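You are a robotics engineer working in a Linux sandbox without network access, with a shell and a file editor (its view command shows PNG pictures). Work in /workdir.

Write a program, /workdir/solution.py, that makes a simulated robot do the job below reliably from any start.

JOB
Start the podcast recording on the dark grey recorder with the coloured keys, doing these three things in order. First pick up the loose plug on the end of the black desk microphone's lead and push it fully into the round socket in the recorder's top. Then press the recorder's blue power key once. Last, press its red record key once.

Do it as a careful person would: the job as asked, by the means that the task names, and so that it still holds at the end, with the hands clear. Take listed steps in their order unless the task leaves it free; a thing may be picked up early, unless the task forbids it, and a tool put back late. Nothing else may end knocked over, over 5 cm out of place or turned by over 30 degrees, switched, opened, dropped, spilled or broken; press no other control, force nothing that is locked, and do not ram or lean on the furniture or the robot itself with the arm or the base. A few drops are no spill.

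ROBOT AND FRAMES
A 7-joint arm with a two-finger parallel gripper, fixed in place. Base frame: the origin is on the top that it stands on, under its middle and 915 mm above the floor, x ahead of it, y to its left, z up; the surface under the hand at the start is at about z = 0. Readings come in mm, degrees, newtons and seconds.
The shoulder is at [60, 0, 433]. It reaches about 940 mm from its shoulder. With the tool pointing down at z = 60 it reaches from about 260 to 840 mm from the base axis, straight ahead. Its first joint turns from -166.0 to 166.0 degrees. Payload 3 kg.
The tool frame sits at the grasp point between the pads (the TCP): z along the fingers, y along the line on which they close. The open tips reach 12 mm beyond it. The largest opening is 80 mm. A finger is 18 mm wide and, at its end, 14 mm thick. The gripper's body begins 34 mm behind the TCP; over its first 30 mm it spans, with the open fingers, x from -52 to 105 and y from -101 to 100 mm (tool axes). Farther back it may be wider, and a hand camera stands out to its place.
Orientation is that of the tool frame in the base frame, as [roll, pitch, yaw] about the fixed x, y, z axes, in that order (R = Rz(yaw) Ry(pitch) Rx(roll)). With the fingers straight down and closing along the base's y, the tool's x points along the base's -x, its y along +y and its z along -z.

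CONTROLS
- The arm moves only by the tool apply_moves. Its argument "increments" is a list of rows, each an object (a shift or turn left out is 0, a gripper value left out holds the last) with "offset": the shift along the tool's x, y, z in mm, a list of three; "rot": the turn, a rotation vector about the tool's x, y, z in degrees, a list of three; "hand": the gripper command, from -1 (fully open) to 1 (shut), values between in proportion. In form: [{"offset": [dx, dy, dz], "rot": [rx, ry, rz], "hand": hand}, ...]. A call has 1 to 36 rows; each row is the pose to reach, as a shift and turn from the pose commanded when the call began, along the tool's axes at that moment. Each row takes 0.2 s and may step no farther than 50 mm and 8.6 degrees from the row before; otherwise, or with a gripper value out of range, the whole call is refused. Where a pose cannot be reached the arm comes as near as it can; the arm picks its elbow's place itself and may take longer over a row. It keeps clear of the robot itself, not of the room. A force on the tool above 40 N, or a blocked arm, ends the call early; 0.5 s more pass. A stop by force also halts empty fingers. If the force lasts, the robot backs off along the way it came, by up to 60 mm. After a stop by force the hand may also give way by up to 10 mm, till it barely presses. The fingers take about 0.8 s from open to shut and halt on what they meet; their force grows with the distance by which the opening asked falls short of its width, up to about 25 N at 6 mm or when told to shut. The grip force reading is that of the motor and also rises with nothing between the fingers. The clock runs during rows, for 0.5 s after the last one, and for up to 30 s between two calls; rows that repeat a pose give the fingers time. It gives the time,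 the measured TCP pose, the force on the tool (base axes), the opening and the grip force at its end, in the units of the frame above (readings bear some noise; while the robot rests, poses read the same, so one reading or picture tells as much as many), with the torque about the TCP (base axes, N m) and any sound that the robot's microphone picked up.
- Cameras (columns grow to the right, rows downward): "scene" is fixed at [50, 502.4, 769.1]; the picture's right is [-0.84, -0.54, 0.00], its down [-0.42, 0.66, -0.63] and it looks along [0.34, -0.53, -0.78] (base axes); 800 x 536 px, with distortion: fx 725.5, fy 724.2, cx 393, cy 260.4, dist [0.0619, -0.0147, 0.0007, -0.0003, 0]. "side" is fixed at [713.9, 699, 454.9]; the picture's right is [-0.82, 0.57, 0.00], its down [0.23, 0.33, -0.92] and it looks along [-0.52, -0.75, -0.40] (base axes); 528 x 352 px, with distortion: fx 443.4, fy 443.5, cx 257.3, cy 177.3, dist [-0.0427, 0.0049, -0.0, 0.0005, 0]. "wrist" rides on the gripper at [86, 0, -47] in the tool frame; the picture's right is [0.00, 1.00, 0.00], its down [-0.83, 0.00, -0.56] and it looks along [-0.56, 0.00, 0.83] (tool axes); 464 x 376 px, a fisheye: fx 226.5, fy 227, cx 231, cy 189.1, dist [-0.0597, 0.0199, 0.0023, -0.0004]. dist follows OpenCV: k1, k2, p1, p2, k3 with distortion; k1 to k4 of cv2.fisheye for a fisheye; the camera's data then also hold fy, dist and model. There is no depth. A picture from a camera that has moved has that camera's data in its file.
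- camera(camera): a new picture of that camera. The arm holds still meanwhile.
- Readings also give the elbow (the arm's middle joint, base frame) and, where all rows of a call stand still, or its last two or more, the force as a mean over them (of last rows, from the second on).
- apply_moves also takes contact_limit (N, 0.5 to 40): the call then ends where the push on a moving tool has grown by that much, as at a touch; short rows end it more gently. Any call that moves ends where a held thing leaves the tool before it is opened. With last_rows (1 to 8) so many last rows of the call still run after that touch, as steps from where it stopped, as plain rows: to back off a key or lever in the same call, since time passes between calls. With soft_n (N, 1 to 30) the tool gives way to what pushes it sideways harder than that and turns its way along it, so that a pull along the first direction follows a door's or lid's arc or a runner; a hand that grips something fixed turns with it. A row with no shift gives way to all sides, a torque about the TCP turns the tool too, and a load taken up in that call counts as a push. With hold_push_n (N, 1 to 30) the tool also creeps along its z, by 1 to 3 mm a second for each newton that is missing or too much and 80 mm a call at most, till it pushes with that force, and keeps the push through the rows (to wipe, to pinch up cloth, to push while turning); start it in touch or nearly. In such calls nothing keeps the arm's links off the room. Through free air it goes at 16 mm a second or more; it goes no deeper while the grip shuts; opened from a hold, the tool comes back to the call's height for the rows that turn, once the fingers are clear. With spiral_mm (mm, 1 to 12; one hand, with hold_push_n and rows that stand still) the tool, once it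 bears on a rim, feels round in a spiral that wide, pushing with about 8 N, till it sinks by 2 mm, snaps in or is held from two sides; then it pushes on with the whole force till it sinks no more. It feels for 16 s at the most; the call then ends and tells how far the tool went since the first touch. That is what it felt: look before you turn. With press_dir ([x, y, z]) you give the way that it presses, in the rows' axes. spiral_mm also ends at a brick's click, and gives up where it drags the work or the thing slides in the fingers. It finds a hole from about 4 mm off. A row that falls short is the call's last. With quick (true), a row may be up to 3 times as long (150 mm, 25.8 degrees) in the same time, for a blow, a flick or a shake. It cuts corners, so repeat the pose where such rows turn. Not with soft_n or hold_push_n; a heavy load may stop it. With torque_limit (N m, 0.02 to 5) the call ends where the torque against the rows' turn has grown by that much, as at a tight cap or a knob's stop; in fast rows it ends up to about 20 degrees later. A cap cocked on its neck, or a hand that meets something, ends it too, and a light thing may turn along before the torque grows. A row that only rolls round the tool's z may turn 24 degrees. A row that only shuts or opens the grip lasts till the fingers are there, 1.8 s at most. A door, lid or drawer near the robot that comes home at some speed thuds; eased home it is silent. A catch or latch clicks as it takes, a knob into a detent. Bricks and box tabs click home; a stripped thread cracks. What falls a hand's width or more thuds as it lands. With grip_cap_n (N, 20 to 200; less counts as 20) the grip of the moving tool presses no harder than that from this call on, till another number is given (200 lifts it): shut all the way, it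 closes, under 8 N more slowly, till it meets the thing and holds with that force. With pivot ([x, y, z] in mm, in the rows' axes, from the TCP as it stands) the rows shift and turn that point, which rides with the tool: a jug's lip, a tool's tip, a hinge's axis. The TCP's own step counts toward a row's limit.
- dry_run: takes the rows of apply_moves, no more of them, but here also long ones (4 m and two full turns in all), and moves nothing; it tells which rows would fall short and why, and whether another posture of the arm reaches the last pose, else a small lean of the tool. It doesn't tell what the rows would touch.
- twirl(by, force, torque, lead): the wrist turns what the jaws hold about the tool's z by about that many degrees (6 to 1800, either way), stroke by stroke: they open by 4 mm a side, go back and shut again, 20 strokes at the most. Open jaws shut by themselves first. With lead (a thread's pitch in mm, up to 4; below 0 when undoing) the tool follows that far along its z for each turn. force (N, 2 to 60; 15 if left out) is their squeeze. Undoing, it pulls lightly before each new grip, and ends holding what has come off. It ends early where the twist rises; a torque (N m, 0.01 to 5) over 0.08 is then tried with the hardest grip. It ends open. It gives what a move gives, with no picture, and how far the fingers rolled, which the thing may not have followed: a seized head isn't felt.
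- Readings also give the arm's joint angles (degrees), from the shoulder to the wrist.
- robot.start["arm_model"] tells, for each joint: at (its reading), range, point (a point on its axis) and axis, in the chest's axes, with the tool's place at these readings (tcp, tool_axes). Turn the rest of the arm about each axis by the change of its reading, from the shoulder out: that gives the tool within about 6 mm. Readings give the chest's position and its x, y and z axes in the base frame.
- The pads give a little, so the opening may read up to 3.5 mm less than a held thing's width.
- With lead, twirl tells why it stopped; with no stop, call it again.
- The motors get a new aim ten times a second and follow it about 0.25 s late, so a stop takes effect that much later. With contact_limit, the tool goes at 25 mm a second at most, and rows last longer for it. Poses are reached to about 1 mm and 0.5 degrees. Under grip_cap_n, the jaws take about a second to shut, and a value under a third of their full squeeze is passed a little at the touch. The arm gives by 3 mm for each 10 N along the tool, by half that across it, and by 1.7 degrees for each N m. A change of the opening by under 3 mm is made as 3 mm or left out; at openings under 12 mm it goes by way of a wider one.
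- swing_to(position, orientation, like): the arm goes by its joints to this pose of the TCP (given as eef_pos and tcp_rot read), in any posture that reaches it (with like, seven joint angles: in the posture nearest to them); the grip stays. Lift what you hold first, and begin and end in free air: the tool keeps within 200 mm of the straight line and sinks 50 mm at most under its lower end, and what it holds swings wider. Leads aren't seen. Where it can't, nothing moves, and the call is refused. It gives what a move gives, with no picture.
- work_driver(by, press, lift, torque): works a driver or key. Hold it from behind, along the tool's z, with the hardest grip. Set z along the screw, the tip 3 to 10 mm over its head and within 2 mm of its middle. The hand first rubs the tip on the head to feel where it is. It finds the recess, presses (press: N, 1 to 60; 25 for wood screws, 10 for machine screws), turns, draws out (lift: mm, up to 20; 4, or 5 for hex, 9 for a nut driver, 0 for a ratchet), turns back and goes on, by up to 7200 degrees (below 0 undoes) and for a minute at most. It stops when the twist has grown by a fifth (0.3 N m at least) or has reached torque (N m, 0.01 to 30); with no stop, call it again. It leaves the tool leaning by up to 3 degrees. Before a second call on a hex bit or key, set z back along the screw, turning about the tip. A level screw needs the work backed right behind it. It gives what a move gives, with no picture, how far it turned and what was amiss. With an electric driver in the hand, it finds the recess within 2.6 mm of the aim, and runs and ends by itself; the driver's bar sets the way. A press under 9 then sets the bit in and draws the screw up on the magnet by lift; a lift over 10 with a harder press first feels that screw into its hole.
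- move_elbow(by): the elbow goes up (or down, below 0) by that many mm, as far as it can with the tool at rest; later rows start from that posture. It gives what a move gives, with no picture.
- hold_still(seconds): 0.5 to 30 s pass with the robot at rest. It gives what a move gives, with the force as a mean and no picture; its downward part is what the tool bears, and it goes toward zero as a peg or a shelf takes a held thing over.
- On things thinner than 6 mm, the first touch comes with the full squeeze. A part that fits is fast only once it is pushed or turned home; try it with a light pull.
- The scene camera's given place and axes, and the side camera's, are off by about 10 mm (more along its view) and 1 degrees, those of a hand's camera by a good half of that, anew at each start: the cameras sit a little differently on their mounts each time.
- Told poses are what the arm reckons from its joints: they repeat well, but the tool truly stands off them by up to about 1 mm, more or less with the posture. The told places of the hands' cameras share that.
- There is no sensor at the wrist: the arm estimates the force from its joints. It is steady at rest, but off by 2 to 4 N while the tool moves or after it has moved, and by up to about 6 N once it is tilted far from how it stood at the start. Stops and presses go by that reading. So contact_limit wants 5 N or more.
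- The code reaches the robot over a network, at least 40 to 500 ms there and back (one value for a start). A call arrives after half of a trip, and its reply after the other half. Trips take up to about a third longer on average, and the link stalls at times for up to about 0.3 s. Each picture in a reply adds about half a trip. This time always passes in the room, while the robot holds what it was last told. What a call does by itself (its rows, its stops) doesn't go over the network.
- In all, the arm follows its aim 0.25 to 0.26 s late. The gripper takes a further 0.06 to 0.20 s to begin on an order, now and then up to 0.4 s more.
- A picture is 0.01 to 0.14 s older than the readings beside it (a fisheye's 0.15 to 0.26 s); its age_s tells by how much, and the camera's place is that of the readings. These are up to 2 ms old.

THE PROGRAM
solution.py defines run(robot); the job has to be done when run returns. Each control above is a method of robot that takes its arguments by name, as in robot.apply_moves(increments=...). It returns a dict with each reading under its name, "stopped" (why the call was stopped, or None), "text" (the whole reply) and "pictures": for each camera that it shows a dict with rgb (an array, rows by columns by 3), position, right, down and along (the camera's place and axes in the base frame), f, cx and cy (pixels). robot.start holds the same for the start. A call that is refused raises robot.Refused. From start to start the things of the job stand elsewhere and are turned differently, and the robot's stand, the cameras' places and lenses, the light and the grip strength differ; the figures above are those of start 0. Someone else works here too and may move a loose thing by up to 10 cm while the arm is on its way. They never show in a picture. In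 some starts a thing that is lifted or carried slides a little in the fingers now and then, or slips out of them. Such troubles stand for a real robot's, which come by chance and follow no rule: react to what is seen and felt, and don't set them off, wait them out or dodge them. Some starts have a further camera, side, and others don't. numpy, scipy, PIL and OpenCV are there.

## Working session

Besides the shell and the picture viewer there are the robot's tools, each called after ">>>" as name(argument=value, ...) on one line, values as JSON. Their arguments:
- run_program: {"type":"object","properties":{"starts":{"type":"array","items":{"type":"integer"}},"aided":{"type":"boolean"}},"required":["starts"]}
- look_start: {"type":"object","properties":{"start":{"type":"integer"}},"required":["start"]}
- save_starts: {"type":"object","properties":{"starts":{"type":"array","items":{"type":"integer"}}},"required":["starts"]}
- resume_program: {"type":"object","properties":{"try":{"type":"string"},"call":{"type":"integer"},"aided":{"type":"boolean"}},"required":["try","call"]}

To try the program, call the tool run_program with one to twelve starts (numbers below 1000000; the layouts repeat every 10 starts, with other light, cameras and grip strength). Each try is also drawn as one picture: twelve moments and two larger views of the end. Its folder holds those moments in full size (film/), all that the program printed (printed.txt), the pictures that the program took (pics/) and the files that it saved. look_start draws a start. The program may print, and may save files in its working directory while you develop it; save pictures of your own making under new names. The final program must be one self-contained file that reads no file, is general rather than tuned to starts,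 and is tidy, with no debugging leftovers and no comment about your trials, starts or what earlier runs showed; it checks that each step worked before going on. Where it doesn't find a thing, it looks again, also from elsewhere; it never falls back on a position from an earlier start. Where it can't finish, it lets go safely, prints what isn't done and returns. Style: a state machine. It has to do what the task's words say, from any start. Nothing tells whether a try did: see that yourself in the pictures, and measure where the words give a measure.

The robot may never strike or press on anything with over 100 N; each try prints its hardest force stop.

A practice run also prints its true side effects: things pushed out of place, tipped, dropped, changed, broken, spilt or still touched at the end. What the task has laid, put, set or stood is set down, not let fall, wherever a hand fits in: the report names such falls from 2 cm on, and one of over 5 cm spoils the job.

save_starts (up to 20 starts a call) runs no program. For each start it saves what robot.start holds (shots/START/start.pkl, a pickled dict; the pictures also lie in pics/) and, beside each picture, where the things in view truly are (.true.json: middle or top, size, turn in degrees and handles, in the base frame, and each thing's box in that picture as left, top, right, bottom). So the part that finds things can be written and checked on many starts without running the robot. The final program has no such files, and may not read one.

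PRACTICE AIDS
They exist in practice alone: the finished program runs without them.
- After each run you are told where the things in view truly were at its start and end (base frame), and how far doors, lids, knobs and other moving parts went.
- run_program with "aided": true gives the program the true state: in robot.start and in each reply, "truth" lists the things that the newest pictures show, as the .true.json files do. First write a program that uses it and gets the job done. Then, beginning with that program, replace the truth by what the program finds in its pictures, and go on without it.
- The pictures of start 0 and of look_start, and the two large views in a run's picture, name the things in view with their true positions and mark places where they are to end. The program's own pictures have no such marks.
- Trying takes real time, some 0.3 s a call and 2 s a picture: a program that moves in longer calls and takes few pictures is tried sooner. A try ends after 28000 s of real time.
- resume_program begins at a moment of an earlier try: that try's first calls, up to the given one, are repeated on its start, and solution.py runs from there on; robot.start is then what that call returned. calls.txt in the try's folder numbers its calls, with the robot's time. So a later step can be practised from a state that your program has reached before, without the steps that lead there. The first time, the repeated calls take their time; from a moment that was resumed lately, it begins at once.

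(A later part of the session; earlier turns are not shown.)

View /workdir/view/a.png

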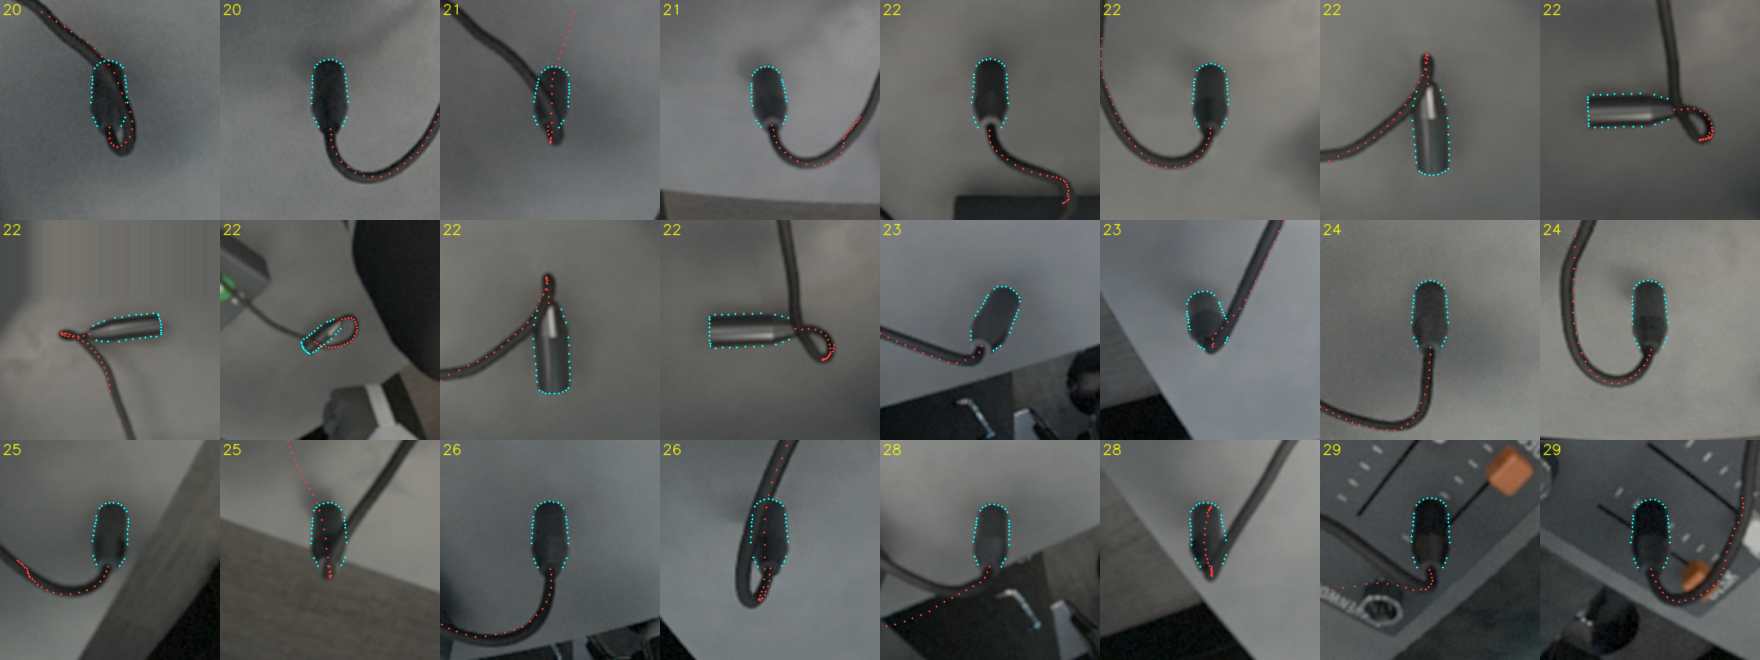

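```bash
cd /workdir && ls && cat build.sh && cat src/1_head.py && cat src/2_vision.py
```

```text
build.sh
camlib.py
dev
lib0.py
mont.py
pics
rep.py
runs
shots
solution.py
src
start0
t1.py
t10.py
t11.py
t2.py
t3.py
t4.py
t5.py
t6.py
t7.py
t8.py
t9.py
view
#!/bin/bash
cd /workdir
cat src/1_head.py > solution.py; printf '\n\n' >> solution.py; cat src/2_vision.py src/3_arm.py src/4_job.py >> solution.py
if [ "$1" = dev ]; then cat dev/helpers.py dev/harness.py >> solution.py; fi
python3 -c "import ast;ast.parse(open('solution.py').read())"
"""Plug the desk microphone into the podcast recorder, switch the recorder on and start recording.

Lengths are in mm and angles in degrees. A "heading" is the direction, seen from above, of the tool's
x axis, which is the side of the hand that carries the camera.
"""
import itertools
import math
from collections import Counter, namedtuple

import cv2
import numpy as np
from scipy.ndimage import gaussian_filter1d
from scipy.optimize import least_squares
from scipy.spatial.transform import Rotation

# The recorder in its own frame: x to the operator's right, y towards its back, z up from the desk.
RECORDER_HALF = np.array([125.0, 95.0])
PANEL_Z = 43.0
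KEY_Z = 46.0
KEY_RADIUS = 12.0
KEYS = {"power": (95, -18), "record": (15, -60), "play": (95, -60), "erase": (15, -18), "stop": (55, -60)}
KEYS_MIDDLE = (55, -39, KEY_Z)
SOCKET = (-90, 55)
RIM_Z = 61.0
SEAT_Z = 45.0
FADERS = ((-90, -62), (-45, -62))
BACK_ROW = 200.0

# Round bodies: places along their sides, as (height, radius, change of radius with height), and the
# height of a shoulder above which they look lighter.
Shape = namedtuple("Shape", "foot_radius stations shoulder", defaults=[None])
PLUG_RADIUS = 9.5
PLUG_LENGTH = 50.0
PLUG_SHOULDER = 35.0
PLUG = Shape(PLUG_RADIUS, [(h, PLUG_RADIUS, 0) for h in (3, 7, 11, 15, 20, 25, 30)]
             + [(h, PLUG_RADIUS - 0.3 * (h - PLUG_SHOULDER), -0.3) for h in (38, 42, 46)])
HELD_PLUG = Shape(PLUG_RADIUS, [(h, PLUG_RADIUS, 0) for h in (2, 4, 6, 8, 10, 12, 14, 16)], PLUG_SHOULDER)
MICROPHONE = Shape(55, [(5, 55, 0), (45, 7.5, 0), (62, 7.5, 0), (100, 16, 0.2), (128, 21, 0.12),
                        (152, 24, 0.1), (195, 29, 0), (212, 29, 0)])
MICROPHONE_TOP = 237.0
LEAD_RADIUS = 3.0
LEAD_LENGTH = 500.0

# The robot. The wrist can't turn through the heading that is WRIST_GAP left of straight out from the shoulder.
SHOULDER = np.array([60.0, 0.0, 433.0])
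STAND = ((-220, -132, 0), (145, 215, 100))
WRIST_GAP = 45.0
FULL_OPENING = 80.0
TRAVEL_HEIGHTS = (150, 210, 280)
MOST_RISK = 30.0

UP = np.array([0.0, 0.0, 1.0])

Pose = namedtuple("Pose", "p R")
Plug = namedtuple("Plug", "foot axis quality")


# ---------------------------------------------------------------------------------------- geometry

def unit(v):
    return v / np.maximum(np.linalg.norm(v, axis=-1, keepdims=True), 1e-9)


def dot(a, b):
    return np.sum(a * b, axis=-1)


def turn(rotation_vector):
    return Rotation.from_rotvec(rotation_vector, degrees=True).as_matrix()


def turn_between(start, end):
    """The rotation vector, in the axes of start, that leads to end."""
    return Rotation.from_matrix(start.T @ end).as_rotvec(degrees=True)


def level(bearing):
    """The level unit vector with this bearing."""
    a = np.radians(bearing)
    return np.stack([np.cos(a), np.sin(a), np.zeros_like(a)], axis=-1)


def bearing_of(v):
    return math.degrees(math.atan2(v[1], v[0]))


def wrap(angle):
    return (angle + 180) % 360 - 180


def angle_between(a, b):
    return math.degrees(math.acos(np.clip(unit(a) @ unit(b), -1, 1)))


def at_height(p, z):
    return np.array([p[0], p[1], z], float)


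def hand_axes(heading, tilt=0.0):
    """Fingers down; a positive tilt raises the camera's side, so that the wrist leans away from it."""
    return turn([0, 0, heading]) @ np.diag([1.0, -1.0, -1.0]) @ turn([0, tilt, 0])


def box_distance(points, low, high):
    beyond = np.maximum(np.asarray(low) - points, points - np.asarray(high))
    return np.linalg.norm(np.maximum(beyond, 0), axis=-1) + np.minimum(beyond.max(axis=-1), 0)


def post_distance(points, place, low, high):
    nearest = np.c_[np.tile(place[:2], (len(points), 1)), np.clip(points[:, 2], low, high)]
    return np.linalg.norm(points - nearest, axis=-1)


class Recorder:
    """The recorder's place on the desk."""

    def __init__(self, x, y, yaw):
        self.origin = np.array([x, y, 0.0])
        self.yaw = yaw
        self.axes = turn([0, 0, yaw])

    def point(self, x, y, z):
        return self.origin + self.axes @ np.array([x, y, z], float)

    def local(self, points):
        return (points - self.origin) @ self.axes

    def key(self, name):
        return self.point(*KEYS[name], KEY_Z)

    def floor_under(self, points):
        """The height of what a thing at these places would rest on."""
        on_top = np.all(np.abs(self.local(points)[..., :2]) < RECORDER_HALF, axis=-1)
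        return np.where(on_top, PANEL_Z, 0.0)


# ------------------------------------------------------------------------------------------ vision

class View:
    """One picture with its camera; a hand camera's view also knows the tool's pose and opening."""

    def __init__(self, camera, picture, mount=None, opening=None):
        self.camera = camera
        self.lens = picture
        self.rgb = picture["rgb"].astype(np.float32)
        self.grey = self.rgb.mean(axis=2)
        self.shade = np.log(cv2.GaussianBlur(self.grey, (0, 0), 0.8) + 8)
        left, _, right = np.linalg.svd(np.array([picture["right"], picture["down"], picture["along"]]).T)
        self.told = Pose(np.array(picture["position"], float), left @ right)
        self.p, self.R = self.told
        self.opening = opening
        self.tool = None
        if mount is not None:
            tool_axes = self.told.R @ mount.R.T
            self.tool = Pose(self.told.p - tool_axes @ mount.p, tool_axes)

    def correct(self, error):
        """Allow for the camera's error on its mount: a shift and a turn in the camera's own axes."""
        self.p = self.told.p + self.told.R @ error[:3]
        self.R = self.told.R @ turn(error[3:])

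    def project(self, points):
        x, y, z = np.moveaxis((points - self.p) @ self.R, -1, 0)
        k = self.lens.get("dist", np.zeros(5))
        if self.lens.get("model") == "fisheye":
            r = np.maximum(np.hypot(x, y), 1e-9)
            angle = np.minimum(np.arctan2(r, z), 1.5)
            a2 = angle * angle
            scale = angle * (1 + a2 * (k[0] + a2 * (k[1] + a2 * (k[2] + a2 * k[3])))) / r
            u, v = x * scale, y * scale
        else:
            z = np.maximum(z, 1e-3)
            a, b = np.clip(x / z, -1.2, 1.2), np.clip(y / z, -1.2, 1.2)
            r2 = a * a + b * b
            scale = 1 + r2 * (k[0] + r2 * (k[1] + r2 * k[4]))
            u = a * scale + 2 * k[2] * a * b + k[3] * (r2 + 2 * a * a)
            v = b * scale + k[2] * (r2 + 2 * b * b) + 2 * k[3] * a * b
        focal_y = self.lens.get("fy", self.lens["f"])
        return np.stack([self.lens["f"] * u + self.lens["cx"], focal_y * v + self.lens["cy"]], axis=-1)

    def sample(self, image, points):
        """The image's values at these points in space."""
        pixels = self.project(points).astype(np.float32).reshape(-1, 2)
        count = len(pixels)
        block = np.resize(pixels, (count // 1024 + 1, 1024, 2))
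        values = cv2.remap(image, block, None, cv2.INTER_LINEAR, borderMode=cv2.BORDER_REPLICATE)
        return values.reshape(-1, *image.shape[2:])[:count].reshape(points.shape[:-1] + image.shape[2:])

    def sees(self, points):
        """Whether the points lie in the picture and, for a hand camera, not behind the hand."""
        rows, columns = self.grey.shape
        u, v = np.moveaxis(self.project(points), -1, 0)
        seen = (u > 3) & (u < columns - 4) & (v > 3) & (v < rows - 4)
        if self.lens.get("model") == "fisheye":
            seen &= np.hypot(u - self.lens["cx"], v - self.lens["cy"]) < 0.5 * columns - 12
        if self.tool is not None:
            eye = (self.p - self.tool.p) @ self.tool.R
            ray = (points - self.p) @ self.tool.R
            seen &= ray[..., 2] > -0.3 * ray[..., 0]
            for face_x in (9.0, -9.0):
                share = (face_x - eye[0]) / np.minimum(ray[..., 0], -1e-6)
                aside = np.abs(eye[1] + share * ray[..., 1]) - self.opening / 2
                ahead = eye[2] + share * ray[..., 2]
                seen &= ~((share < 1.15) & (ahead < 14) & (aside > -1.5) & (aside < 20 - 0.5 * ahead))
        return seen


def desk_grid(centre, half, step):
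    steps = np.arange(-half, half + 1e-6, step)
    x, y = np.meshgrid(centre[0] + steps, centre[1] + steps)
    return np.stack([x, y, np.zeros_like(x)], axis=-1)


def peaks(score, spacing, count):
    """The indices of the highest local maxima of a map, best first."""
    score = score.astype(np.float32)
    rows, columns = np.nonzero((score >= widen(score, spacing)) & (score > 0))
    found = []
    for i in np.argsort(-score[rows, columns]):
        if all(max(abs(rows[i] - r), abs(columns[i] - c)) > spacing for r, c in found):
            found.append((rows[i], columns[i]))
            if len(found) == count:
                break
    return found


def widen(score, cells):
    return cv2.dilate(score.astype(np.float32), np.ones((2 * cells + 1, 2 * cells + 1), np.uint8))


def spot_recorder(view, centre=(150, 0), half=900):
    """The recorder's rough place from the pattern of its four coloured keys, or None."""
    step = 3.0
    grid = desk_grid(centre, half, step) + KEY_Z * UP
    balance = np.median(view.rgb[view.grey > 20], axis=0)
    top = view.sample(view.rgb, grid) * (balance.mean() / balance).astype(np.float32)
    red, green, blue = np.moveaxis(top / (top.mean(axis=2, keepdims=True) + 25), -1, 0) * view.sees(grid)
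    colours = {"power": np.minimum(blue - red, 2 * (blue - green)),
               "record": red - np.maximum(green, blue) - np.abs(green - blue),
               "play": 1.5 * (green - np.maximum(red, blue)),
               "erase": np.minimum(red, green) - blue - 0.5 * np.abs(red - green)}
    maps, spots = {}, {}
    for name, colour in colours.items():
        colour = np.maximum(colour, 0).astype(np.float32)
        blob = cv2.GaussianBlur(colour, (0, 0), 7 / step) - cv2.GaussianBlur(colour, (0, 0), 20 / step)
        maps[name] = np.clip(widen(blob, 1) / 0.08, 0, 1) + 0.3 * np.clip(blob / 0.3, 0, 1)
        spots[name] = [grid[index][:2] for index in peaks(blob, 5, 8)]

    best_score, best = 3.0, None
    for first, second in itertools.combinations(colours, 2):
        span = np.subtract(KEYS[second], KEYS[first])
        for a, b in itertools.product(spots[first], spots[second]):
            if abs(np.linalg.norm(b - a) / np.linalg.norm(span) - 1) > 0.18:
                continue
            yaw = bearing_of(b - a) - bearing_of(span)
            middle = turn([0, 0, yaw])[:2, :2] @ np.add(KEYS[first], KEYS[second]) / 2
            guess = Recorder(*((a + b) / 2 - middle), yaw)
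            cells = [np.clip(np.round((guess.key(name) - grid[0, 0])[1::-1] / step), 0, len(grid) - 1).astype(int)
                     for name in colours]
            score = sum(maps[name][tuple(cell)] for name, cell in zip(colours, cells))
            if score > best_score:
                best_score, best = score, guess
    return best


def edge_along(profiles, offsets, sigma):
    """The place and steepness of the steepest rise in each profile."""
    spacing = offsets[1] - offsets[0]
    slope = gaussian_filter1d(profiles, sigma / spacing, axis=-1, order=1, mode="nearest") / spacing
    index = slope.argmax(axis=-1)
    steepness = slope.max(axis=-1)
    near = np.abs(offsets - offsets[index][:, None]) < 3 * sigma
    weight = np.maximum(slope - 0.6 * steepness[:, None], 0) * near
    place = (weight * offsets).sum(axis=-1) / (weight.sum(axis=-1) + 1e-9)
    return place, np.where((index > 1) & (index < len(offsets) - 2), steepness, 0)


def measure_keys(view, recorder):
    """The pixel at the middle of each key whose round edge shows well."""
    spokes = level(np.arange(0, 360, 7.5))
    vividness = 2 * view.rgb.max(axis=2) - view.rgb.min(axis=2)
    pixels = {}
    for name in KEYS:
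        centre = recorder.key(name)
        if not view.sees(centre + KEY_RADIUS * spokes).all():
            continue
        share = 0
        for reach in (6, 3, 2):
            offsets = np.arange(-reach, reach + 0.01, 0.2)
            profiles = view.sample(vividness, centre + spokes[:, None] * (KEY_RADIUS + offsets)[:, None])
            place, steepness = edge_along(-profiles, offsets, 0.5)
            good = steepness > max(0.4 * np.median(steepness), 2)
            if good.sum() < 20:
                share = 0
                break
            edge = (spokes * (KEY_RADIUS + place)[:, None])[good, :2]
            fit = least_squares(lambda c: np.linalg.norm(edge - c[:2], axis=1) - c[2], [0, 0, KEY_RADIUS],
                                loss="cauchy", f_scale=0.4)
            centre = centre + [fit.x[0], fit.x[1], 0]
            share = np.sum(np.abs(fit.fun) < 0.7) / len(spokes) if abs(fit.x[2] - KEY_RADIUS) < 1.2 else 0
        if share > 0.55:
            pixels[name] = view.project(centre)
    return pixels


def fit_recorder(sightings, recorder, errors, cameras=()):
    """Fit the recorder's place to sighted keys, and with it the mounting errors of the named cameras.

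    Returns the recorder, all cameras' errors, and the largest mean misfit of a view in pixels.
    """
    def unpack(x):
        fitted = dict(errors, **{name: x[4 + 6 * i:10 + 6 * i] for i, name in enumerate(cameras)})
        return Recorder(*x[:3]), fitted

    def misfits(x):
        place, fitted = unpack(x)
        for view, pixels in sightings:
            view.correct(fitted.get(view.camera, np.zeros(6)))
            keys = np.array([place.key(name) for name in pixels]) + (x[3] - 0.5) * UP
            yield view.project(keys) - np.array(list(pixels.values()))

    def residuals(x):
        spreads = [[5] * 3 + [0.6] * 3 if name == "wrist" else [12] * 3 + [1] * 3 for name in cameras]
        prior = x[3:] / np.concatenate([[0.4], *spreads])
        return np.concatenate([m.ravel() / 0.3 for m in misfits(x)] + [prior])

    start = np.concatenate([recorder.origin[:2], [recorder.yaw, 0], np.zeros(6 * len(cameras))])
    x = least_squares(residuals, least_squares(residuals, start).x, loss="soft_l1", f_scale=2).x
    return (*unpack(x), max(np.linalg.norm(m, axis=1).mean() for m in misfits(x)))


def outline(eye, shape, feet, axes):
    """Points on a round body's outline as seen from the eye, for many poses at once.

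    Returns the points, their outward directions across the line of sight, the places on the axis
    that they belong to, and whether each exists. The order is left side, right side, foot, shoulder.
    """
    feet, axes = feet[..., None, :], axes[..., None, :]
    height, radius, slope = np.array(shape.stations, float).T
    above = dot(eye - feet, axes)
    across = eye - feet - above[..., None] * axes
    toward = unit(across)
    side = np.cross(axes, toward)
    cosine = (radius + slope * (above - height)) / np.linalg.norm(across, axis=-1)
    exists = np.abs(cosine) < 0.9
    cosine = np.clip(cosine, -0.9, 0.9)[..., None]
    spine = feet + height[:, None] * axes
    points, normals = [], []
    for sign in (1, -1):
        radial = cosine * toward + sign * np.sqrt(1 - cosine ** 2) * side
        points.append(spine + radius[:, None] * radial)
        normals.append(unit(radial - slope[:, None] * axes))
    spines, exist = [spine, spine], [exists, exists]
    arc = np.radians(np.linspace(-60, 60, 9))[:, None]
    radial = np.sign(above)[..., None] * np.cos(arc) * toward + np.sin(arc) * side
    for rise, outward in [(0, radial - axes)] + ([(shape.shoulder, axes)] if shape.shoulder else []):
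        rim = feet + rise * axes + shape.foot_radius * radial
        normal = unit(np.cross(np.cross(axes, radial), rim - eye))
        points.append(rim)
        normals.append(normal * np.sign(dot(normal, outward))[..., None])
        spines.append(rim - 4 * normals[-1])
        exist.append(np.ones(rim.shape[:-1], bool))
    return (*(np.concatenate(part, axis=-2) for part in (points, normals, spines)), np.concatenate(exist, axis=-1))


def darkness(view, shape, feet, axes, margin):
    """How well a dark body in each pose explains the picture, from 0 to 1."""
    points, normals, spines, exists = outline(view.p, shape, feet, np.broadcast_to(axes, feet.shape))
    outside = points + margin * normals
    inside = (2 * view.sample(view.shade, points - margin * normals) + view.sample(view.shade, spines)) / 3
    contrast = np.clip((view.sample(view.shade, outside) - inside) / 0.45, -0.3, 1)
    seen = exists & view.sees(outside)
    count = len(shape.stations)
    parts = np.stack([(contrast * seen)[..., part].sum(axis=-1) / np.maximum(seen[..., part].sum(axis=-1), 5)
                      for part in (slice(count), slice(count, 2 * count), slice(2 * count, None))])
    return np.maximum(0.5 * (parts.mean(axis=0) + parts.min(axis=0)), 0)


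def find_microphone(views, recorder):
    """The middle of the microphone's base, which stands within its lead's reach of the socket, or None."""
    grid = desk_grid(recorder.point(*SOCKET, 0), LEAD_LENGTH, 8)
    free = box_distance(recorder.local(grid)[..., :2], -RECORDER_HALF, RECORDER_HALF) > 35
    scores = np.array([darkness(view, MICROPHONE, grid, UP, 6) * free for view in views])
    total = sum(widen(score, 1) + 0.3 * score for score in scores)
    for best in peaks(total, 5, 1):
        if total[best] > 0.9:
            return grid[best]
    return None


def plug_candidates(views, recorder, microphone, centre, half, count):
    """The likeliest poses of a plug that stands or lies on the desk or the recorder, best first."""
    grid = desk_grid(centre, half, 4)
    grid[..., 2] = recorder.floor_under(grid)
    distance = np.linalg.norm((grid - microphone)[..., :2], axis=-1)
    free = (distance > MICROPHONE.foot_radius) & (distance < LEAD_LENGTH) & (box_distance(grid, *STAND) > 10)
    free &= np.linalg.norm(recorder.local(grid)[..., :2] - SOCKET, axis=-1) > 14
    middles, ring = grid + 12 * UP, 30 * level(np.arange(0, 360, 45.0))
    free &= sum((np.median(view.sample(view.shade, middles[..., None, :] + ring), axis=-1)
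                 - view.sample(view.shade, middles) > 0.12) & view.sees(middles)
                for view in views) >= (len(views) + 1) // 3
    axes = [UP, *level(np.arange(0, 360, 15.0))]
    totals = np.zeros((len(axes), *free.shape))
    feet = [grid + rest_height(axis) * UP - 20 * axis * [1, 1, 0] for axis in axes]
    for total, axis, foot in zip(totals, axes, feet):
        for view in views:
            seen = free & view.sees(middles)
            score = np.zeros(free.shape)
            score[seen] = darkness(view, PLUG, foot[seen], axis, 3.5)
            total += score if view.tool is not None else widen(score, 1)
    best, which = totals.max(axis=0), totals.argmax(axis=0)
    return [Plug(feet[which[index]][index], axes[which[index]], best[index]) for index in peaks(best, 6, count)]


def rest_height(axis):
    """How high the middle of the plug's foot is when its rim touches the ground."""
    return PLUG_RADIUS * math.hypot(axis[0], axis[1])


def fit_plug(views, shape, guess, prior, reaches):
    """Fit the plug's outline to the edges in the views; prior(foot, axis) gives further residuals."""
    foot, axis = guess.foot, guess.axis
    quality = 0.0
    for reach in reaches:
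        offsets = np.arange(-reach - 0.6, reach + 0.61, 0.15)
        anchors, normals, edges, visible = [], [], [], 0
        for view in views:
            points, normal, _, exists = outline(view.p, shape, foot, axis)
            along = np.cross(normal, unit(points - view.p))
            lines = points[:, None] + normal[:, None] * offsets[:, None]
            profiles = np.mean([view.sample(view.grey, lines + s * along[:, None]) for s in (-1, 0, 1)], axis=0)
            pixel = np.linalg.norm(foot - view.p) / view.lens["f"]
            place, steepness = edge_along(profiles, offsets, max(0.4, 0.8 * pixel))
            seen = exists & view.sees(points + normal)
            good = seen & (steepness * max(pixel, 0.6) > 0.035 * (profiles.mean(axis=1) + 10))
            visible += seen.sum()
            anchors.append(points[good])
            normals.append(normal[good])
            edges.append(place[good])
        anchors, normals, edges = map(np.concatenate, (anchors, normals, edges))
        if len(edges) < 6:
            return Plug(foot, axis, 0.0)
        swings = np.linalg.svd(axis[None])[2][1:]

        def residuals(x):
            rotation = turn(x[3:] @ swings)
            moved = foot + x[:3] + (anchors - foot) @ rotation.T
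            return np.concatenate([(dot(moved - anchors, normals) - edges) / 0.3, prior(foot + x[:3], rotation @ axis)])

        def loss(squares):
            robust = np.arange(len(squares)) < len(edges)
            z = squares * robust / reach
            return np.array([np.where(robust, reach * np.log1p(z), squares), 1 / (1 + z), robust / -reach / (1 + z) ** 2])

        fit = least_squares(residuals, np.zeros(5), loss=loss, max_nfev=20)
        foot, axis = foot + fit.x[:3], turn(fit.x[3:] @ swings) @ axis
        quality = np.sum(np.abs(fit.fun[:len(edges)]) < 2.5) / max(visible, 14 * len(views))
    return Plug(foot, axis, quality)


def fit_resting_plug(views, guess, recorder):
    """The pose of a plug whose foot touches the desk or the recorder."""
    floor = recorder.floor_under(guess.foot)

    def prior(foot, axis):
        return np.concatenate([[(foot[2] - floor - rest_height(axis)) / 1.0], (axis - guess.axis) / 0.3])

    return fit_plug(views, PLUG, guess, prior, (5, 3, 2, 1.5, 1.5))


def fit_held_plug(view, grip):
    """The pose of the plug between the pads, in the tool's frame; grip is how it sat there before."""
    tool = view.tool
    options = np.meshgrid(np.arange(-27, 28, 3), np.arange(-9, 9.1, 1), np.arange(-4, 10, 1.0), (-1, 0, 1))
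    swing, aside, slide, across = (option.ravel() for option in options)
    pitch = np.radians(pitch_of(grip) + swing)
    axes = np.stack([np.sin(pitch), 0 * pitch, -np.cos(pitch)], axis=-1)
    pivot = (grip.foot + 26 * grip.axis) * [1, 0, 1]
    feet = pivot + np.c_[aside, across, 0 * aside] - (26 + slide[:, None]) * axes
    points, normals, _, _ = outline(view.p, HELD_PLUG, tool.p + feet @ tool.R.T, axes @ tool.R.T)
    rise = view.sample(view.shade, points + 0.8 * normals) - view.sample(view.shade, points - 0.8 * normals)
    score = np.mean(np.minimum(np.where(rise > 0, rise, -0.5 * rise), 0.2) / 0.2, axis=1)
    score -= 0.015 * ((aside / 5) ** 2 + (slide / 3) ** 2 + (swing / 12) ** 2)
    best = score.argmax()

    def prior(foot, axis):
        foot, axis = (foot - tool.p) @ tool.R, axis @ tool.R
        shift = foot + 26 * axis - pivot
        return np.concatenate([[axis[1] / 0.02], shift / [4, 1, 1.3], (axis - grip.axis) / 0.2])

    guess = Plug(tool.p + tool.R @ feet[best], tool.R @ axes[best], 0)
    plug = fit_plug([view], HELD_PLUG, guess, prior, (1.2, 1, 1))
    return Plug((plug.foot - tool.p) @ tool.R, plug.axis @ tool.R, plug.quality)


def pitch_of(grip):
    """By how much a held plug's top leans towards the hand's camera."""
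    return math.degrees(math.atan2(grip.axis[0], -grip.axis[2]))


def ridge(view, points, tangents):
    """How much each point looks like a piece of lead that runs along its tangent, from 0 to 1."""
    across = unit(np.cross(tangents, points - view.p)) * (LEAD_RADIUS + 3.5)
    beside = np.minimum(view.sample(view.shade, points + across), view.sample(view.shade, points - across))
    return np.clip((beside - view.sample(view.shade, points)) / 0.3, 0, 1) * view.sees(points)


def trace_lead(views, plug, recorder, length=100):
    """Follow the lead from the plug's top; returns points 4 mm apart and how well they show, from 0 to 1."""
    spokes = level(np.arange(0, 360, 45.0))[:, :2]
    bends = np.r_[[[0, 0]], 0.1 * spokes, 0.25 * spokes, 0.45 * spokes]
    paths, tangents, scores = (plug.foot + PLUG_LENGTH * plug.axis)[None, None], plug.axis[None], np.zeros(1)
    for _ in range(length // 4):
        side = unit(np.cross(tangents, [0.6, 0.7, 0.39]))
        bent = unit(tangents[:, None] + bends @ np.stack([side, np.cross(tangents, side)], axis=1)).reshape(-1, 3)
        parent = np.repeat(np.arange(len(paths)), len(bends))
        points = paths[parent, -1] + 4 * bent
        gain = np.mean([ridge(view, points, bent) for view in views], axis=0)
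        gain -= 1.5 * np.tile(dot(bends, bends), len(paths)) + (points[:, 2] < recorder.floor_under(points))
        total = scores[parent] + gain
        order = np.argsort(-total)
        _, distinct = np.unique(np.round(np.c_[points / 1.5, bent / 0.15])[order], axis=0, return_index=True)
        keep = order[np.sort(distinct)[:400]]
        paths = np.concatenate([paths[parent[keep]], points[keep, None]], axis=1)
        tangents, scores = bent[keep], total[keep]
    return paths[0], scores[0] / (length // 4)
```

```bash
cd /workdir && cat src/3_arm.py
```

```text
# --------------------------------------------------------------------------------------------- arm

class Blocked(Exception):
    """A move that should have been free met something, or there is no free way."""


def heading_and_lean(pose):
    """The pose's heading, counted within the range of the wrist's last joint, and the rest of its turn."""
    gap = bearing_of(pose.p - SHOULDER) + WRIST_GAP
    heading = gap + (bearing_of(pose.R[:, 1]) + 90 - gap) % 360
    return heading, turn_between(hand_axes(heading), pose.R)


def join(poses, step=35.0):
    """The rows that lead in straight lines from the first pose through the others."""
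    path = []
    for start, end in zip(poses, poses[1:]):
        (h0, lean0), (h1, lean1) = heading_and_lean(start), heading_and_lean(end)
        swing = math.hypot(h1 - h0, np.linalg.norm(lean1 - lean0))
        count = math.ceil(max(np.linalg.norm(end.p - start.p) / step, swing / 7) - 0.02)
        for share in np.linspace(0, 1, count + 1)[1:]:
            path.append(Pose(start.p + share * (end.p - start.p),
                             hand_axes(h0 + share * (h1 - h0)) @ turn(lean0 + share * (lean1 - lean0))))
    return path or [poses[-1]]


def shifted(pose, shift):
    return Pose(pose.p + shift, pose.R)


def turned_about(pose, point, rotation_vector):
    """The pose after a turn, given in its own axes, about a point."""
    axes = pose.R @ turn(rotation_vector)
    return Pose(point + axes @ ((pose.p - point) @ pose.R), axes)


class Arm:
    """The robot's moves and its latest readings."""

    def __init__(self, robot):
        self.robot = robot
        self.hand = -1.0
        self.sounds = []
        self.read(robot.start)

    def read(self, reply):
        axes = Rotation.from_euler("xyz", reply["tcp_rot"], degrees=True).as_matrix()
        self.pose = Pose(np.array(reply["eef_pos"], float), axes)
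        self.joints = np.array(reply["joint angles"], float)
        self.opening = reply["gripper_width"]
        if reply.get("heard"):
            self.sounds.append(str(reply["heard"]))

    def heard(self, sound, since):
        return any(sound in entry for entry in self.sounds[since:])

    def call(self, path, **options):
        """Go through the poses in one call; returns why it stopped early, or None."""
        rows = [{"offset": ((pose.p - self.pose.p) @ self.pose.R).tolist(),
                 "rot": turn_between(self.pose.R, pose.R).tolist(), "hand": self.hand} for pose in path]
        try:
            reply = self.robot.apply_moves(increments=rows, **options)
        except self.robot.Refused as refusal:
            raise Blocked(refusal)
        self.read(reply)
        return reply["stopped"]

    def follow(self, path, **options):
        """Go along a path that should be free, and come to rest at its end."""
        for part in np.array_split(np.arange(len(path)), math.ceil(len(path) / 20)):
            rows = [path[i] for i in part]
            stop = self.call(rows + rows[-1:] * (2 if part[-1] == len(path) - 1 else 0), **options)
            if stop or np.linalg.norm(self.pose.p - rows[-1].p) > 12:
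                raise Blocked(stop or "a pose is out of reach")

    def move(self, *poses, step=35.0, **options):
        self.follow(join([self.pose, *poses], step), **options)

    def place(self, goal, step=12.0):
        """Move to a pose and take out what the arm gives under load."""
        self.move(goal, step=step)
        if np.linalg.norm(goal.p - self.pose.p) > 0.6:
            self.move(goal, step=step)

    def set_opening(self, opening):
        """Have the fingers go to this opening during the next move."""
        self.hand = 1 - 2 * opening / FULL_OPENING

    def grip(self, opening):
        self.set_opening(opening)
        self.call([self.pose] * 3)

    def holds_plug(self):
        return self.hand == 1 and abs(self.opening - 2 * PLUG_RADIUS + 1) < 3.5


class Linkage:
    """The arm's kinematics, and its bulk as a set of spheres."""

    # Spheres in the tool's frame, as x, y, z and radius. The fingers aren't among them.
    HAND = np.array([(x, y, -44, 10) for x in (-20, 20) for y in (-91, -45, 0, 45, 91)]
                    + [(-42, 0, -44, 10), (60, 0, -44, 10), (95, -15, -44, 10), (95, 15, -44, 10), (72, 0, -68, 33),
                       (0, -66, -72, 35), (0, 66, -72, 35), (0, 0, -125, 52), (0, 0, -200, 55)], float)

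    def __init__(self, start):
        model = start["arm_model"]
        chest, axes = np.array(start["chest position"]), np.array(start["chest axes"])
        self.zero = np.array(model["at"])
        self.limits = np.array(model["range"]).T + [[2], [-2]]
        self.points = chest + np.array(model["point"]) @ axes
        self.axes = unit(np.array(model["axis"]) @ axes)
        self.tool = Pose(chest + np.array(model["tcp"]) @ axes, (np.array(model["tool_axes"]) @ axes).T)

    def forward(self, joints):
        """The tool's pose, and a point on each joint's axis with its direction."""
        rotation, shift = np.eye(3), np.zeros(3)
        points, axes = [], []
        for point, axis, own in zip(self.points, self.axes, turn(self.axes * (joints - self.zero)[:, None])):
            points.append(rotation @ point + shift)
            axes.append(rotation @ axis)
            shift = shift + rotation @ (point - own @ point)
            rotation = rotation @ own
        return Pose(rotation @ self.tool.p + shift, rotation @ self.tool.R), np.array(points), np.array(axes)

    def track(self, joints, goal):
        """The joint angles that reach a nearby pose with least motion, and by how much they miss it."""
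        for _ in range(8):
            tool, points, axes = self.forward(joints)
            miss = np.r_[(goal.p - tool.p) / 1000, np.radians(tool.R @ turn_between(tool.R, goal.R))]
            if np.linalg.norm(miss) < 1e-3:
                break
            jacobian = np.r_[np.cross(axes, tool.p - points).T / 1000, axes.T]
            change = jacobian.T @ np.linalg.solve(jacobian @ jacobian.T + 4e-4 * np.eye(6), miss)
            joints = np.clip(joints + np.degrees(change), *self.limits)
        return joints, 1000 * np.linalg.norm(miss)

    def spheres(self, joints):
        """The centres and radii of the spheres that make up the hand and the forearm."""
        tool, points, axes = self.forward(joints)
        elbow, wrist, bulge = points[3], points[4], axes[5]
        forearm = [wrist + share * (elbow - wrist) + aside * bulge
                   for share, aside in ((0, 0), (0, 75), (0.2, 70), (0.4, 45), (0.6, 15), (0.8, 0))]
        return np.r_[tool.p + self.HAND[:, :3] @ tool.R.T, forearm], np.r_[self.HAND[:, 3], [57] * len(forearm)]


class Planner:
    """Chooses poses and ways that the arm can reach and that keep it clear of the things on the desk."""

    MARGINS = np.array([4, 15, 15, 4, 8, 0, 35])

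    def __init__(self, arm, start):
        self.arm = arm
        self.linkage = Linkage(start)
        self.recorder = None
        self.microphone = None

    def clearances(self, joints):
        """The arm's distances from the desk, stand, column, recorder, its knobs, the back row and the microphone."""
        centres, radii = self.linkage.spheres(joints)
        far = np.full(len(centres), 1000.0)
        gaps = [centres[:, 2], box_distance(centres, *STAND), post_distance(centres, SHOULDER, 0, SHOULDER[2]) - 80]
        if self.recorder is None:
            gaps += [far] * 3
        else:
            local = self.recorder.local(centres)
            knobs = [post_distance(local, place, 0, RIM_Z - 13) - 13 for place in (SOCKET, *FADERS)]
            gaps += [box_distance(local, [*-RECORDER_HALF, 0], [*RECORDER_HALF, KEY_Z]), np.min(knobs, axis=0),
                     BACK_ROW - local[:, 1]]
        gaps.append(far if self.microphone is None
                    else post_distance(centres, self.microphone, 0, MICROPHONE_TOP - 25) - 29)
        return (np.array(gaps) - radii).min(axis=1)

    def risk(self, path):
        """By how much, in all, the arm would come too near to things or miss its poses along a path."""
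        joints = self.arm.joints
        margins = np.minimum(self.MARGINS, self.clearances(joints) - 3)
        shortfall, worst_miss = np.zeros(len(margins)), 0.0
        for pose in path:
            joints, miss = self.linkage.track(joints, pose)
            shortfall = np.maximum(shortfall, margins - self.clearances(joints))
            worst_miss = max(worst_miss, miss - 2)
        last = np.maximum(self.MARGINS - self.clearances(joints), 0)
        return np.maximum(shortfall, last).sum() + 3 * worst_miss

    def way_to(self, goal, then=()):
        """The least risky way to a pose from which the hand goes on through further poses, with its risk."""
        start, ways = self.arm.pose, []
        for height in TRAVEL_HEIGHTS:
            over = [Pose(at_height(pose.p, max(pose.p[2], height)), pose.R) for pose in (start, goal)]
            path = join([start, *over, goal])
            ways.append((self.risk(path + join([goal, *then] if then else [goal, goal])), path))
            if ways[-1][0] < 1:
                break
        return min(ways, key=lambda way: way[0])

    def choose(self, options):
        """The best of several options, each a drawback and a list of poses, with the way to its first pose."""
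        best = (math.inf, None, None)
        for drawback, poses in sorted(options, key=lambda option: option[0]):
            if drawback >= best[0]:
                break
            risk, path = self.way_to(poses[0], poses[1:])
            if risk < MOST_RISK and drawback + risk < best[0]:
                best = (drawback + risk, poses, path)
        if best[1] is None:
            raise Blocked("no free way")
        return best[1:]

    def go(self, options):
        """Go to the first pose of the best option, and return that option's poses."""
        poses, path = self.choose(options)
        self.arm.follow(path)
        return poses


class Eyes:
    """The cameras, with what is known of their errors."""

    def __init__(self, robot, arm):
        self.robot, self.arm = robot, arm
        pictures = robot.start["pictures"]
        self.fixed = [name for name in pictures if name != "wrist"]
        camera = View("wrist", pictures["wrist"]).told
        self.mount = Pose((camera.p - arm.pose.p) @ arm.pose.R, arm.pose.R.T @ camera.R)
        self.errors = {}

    def view(self, camera, picture):
        view = View(camera, picture, self.mount if camera == "wrist" else None, self.arm.opening)
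        view.correct(self.errors.get(camera, np.zeros(6)))
        return view

    def look(self, camera="wrist"):
        return self.view(camera, self.robot.camera(camera=camera)["pictures"][camera])

    def look_all(self):
        return [self.look(camera) for camera in (*self.fixed, "wrist")]
```

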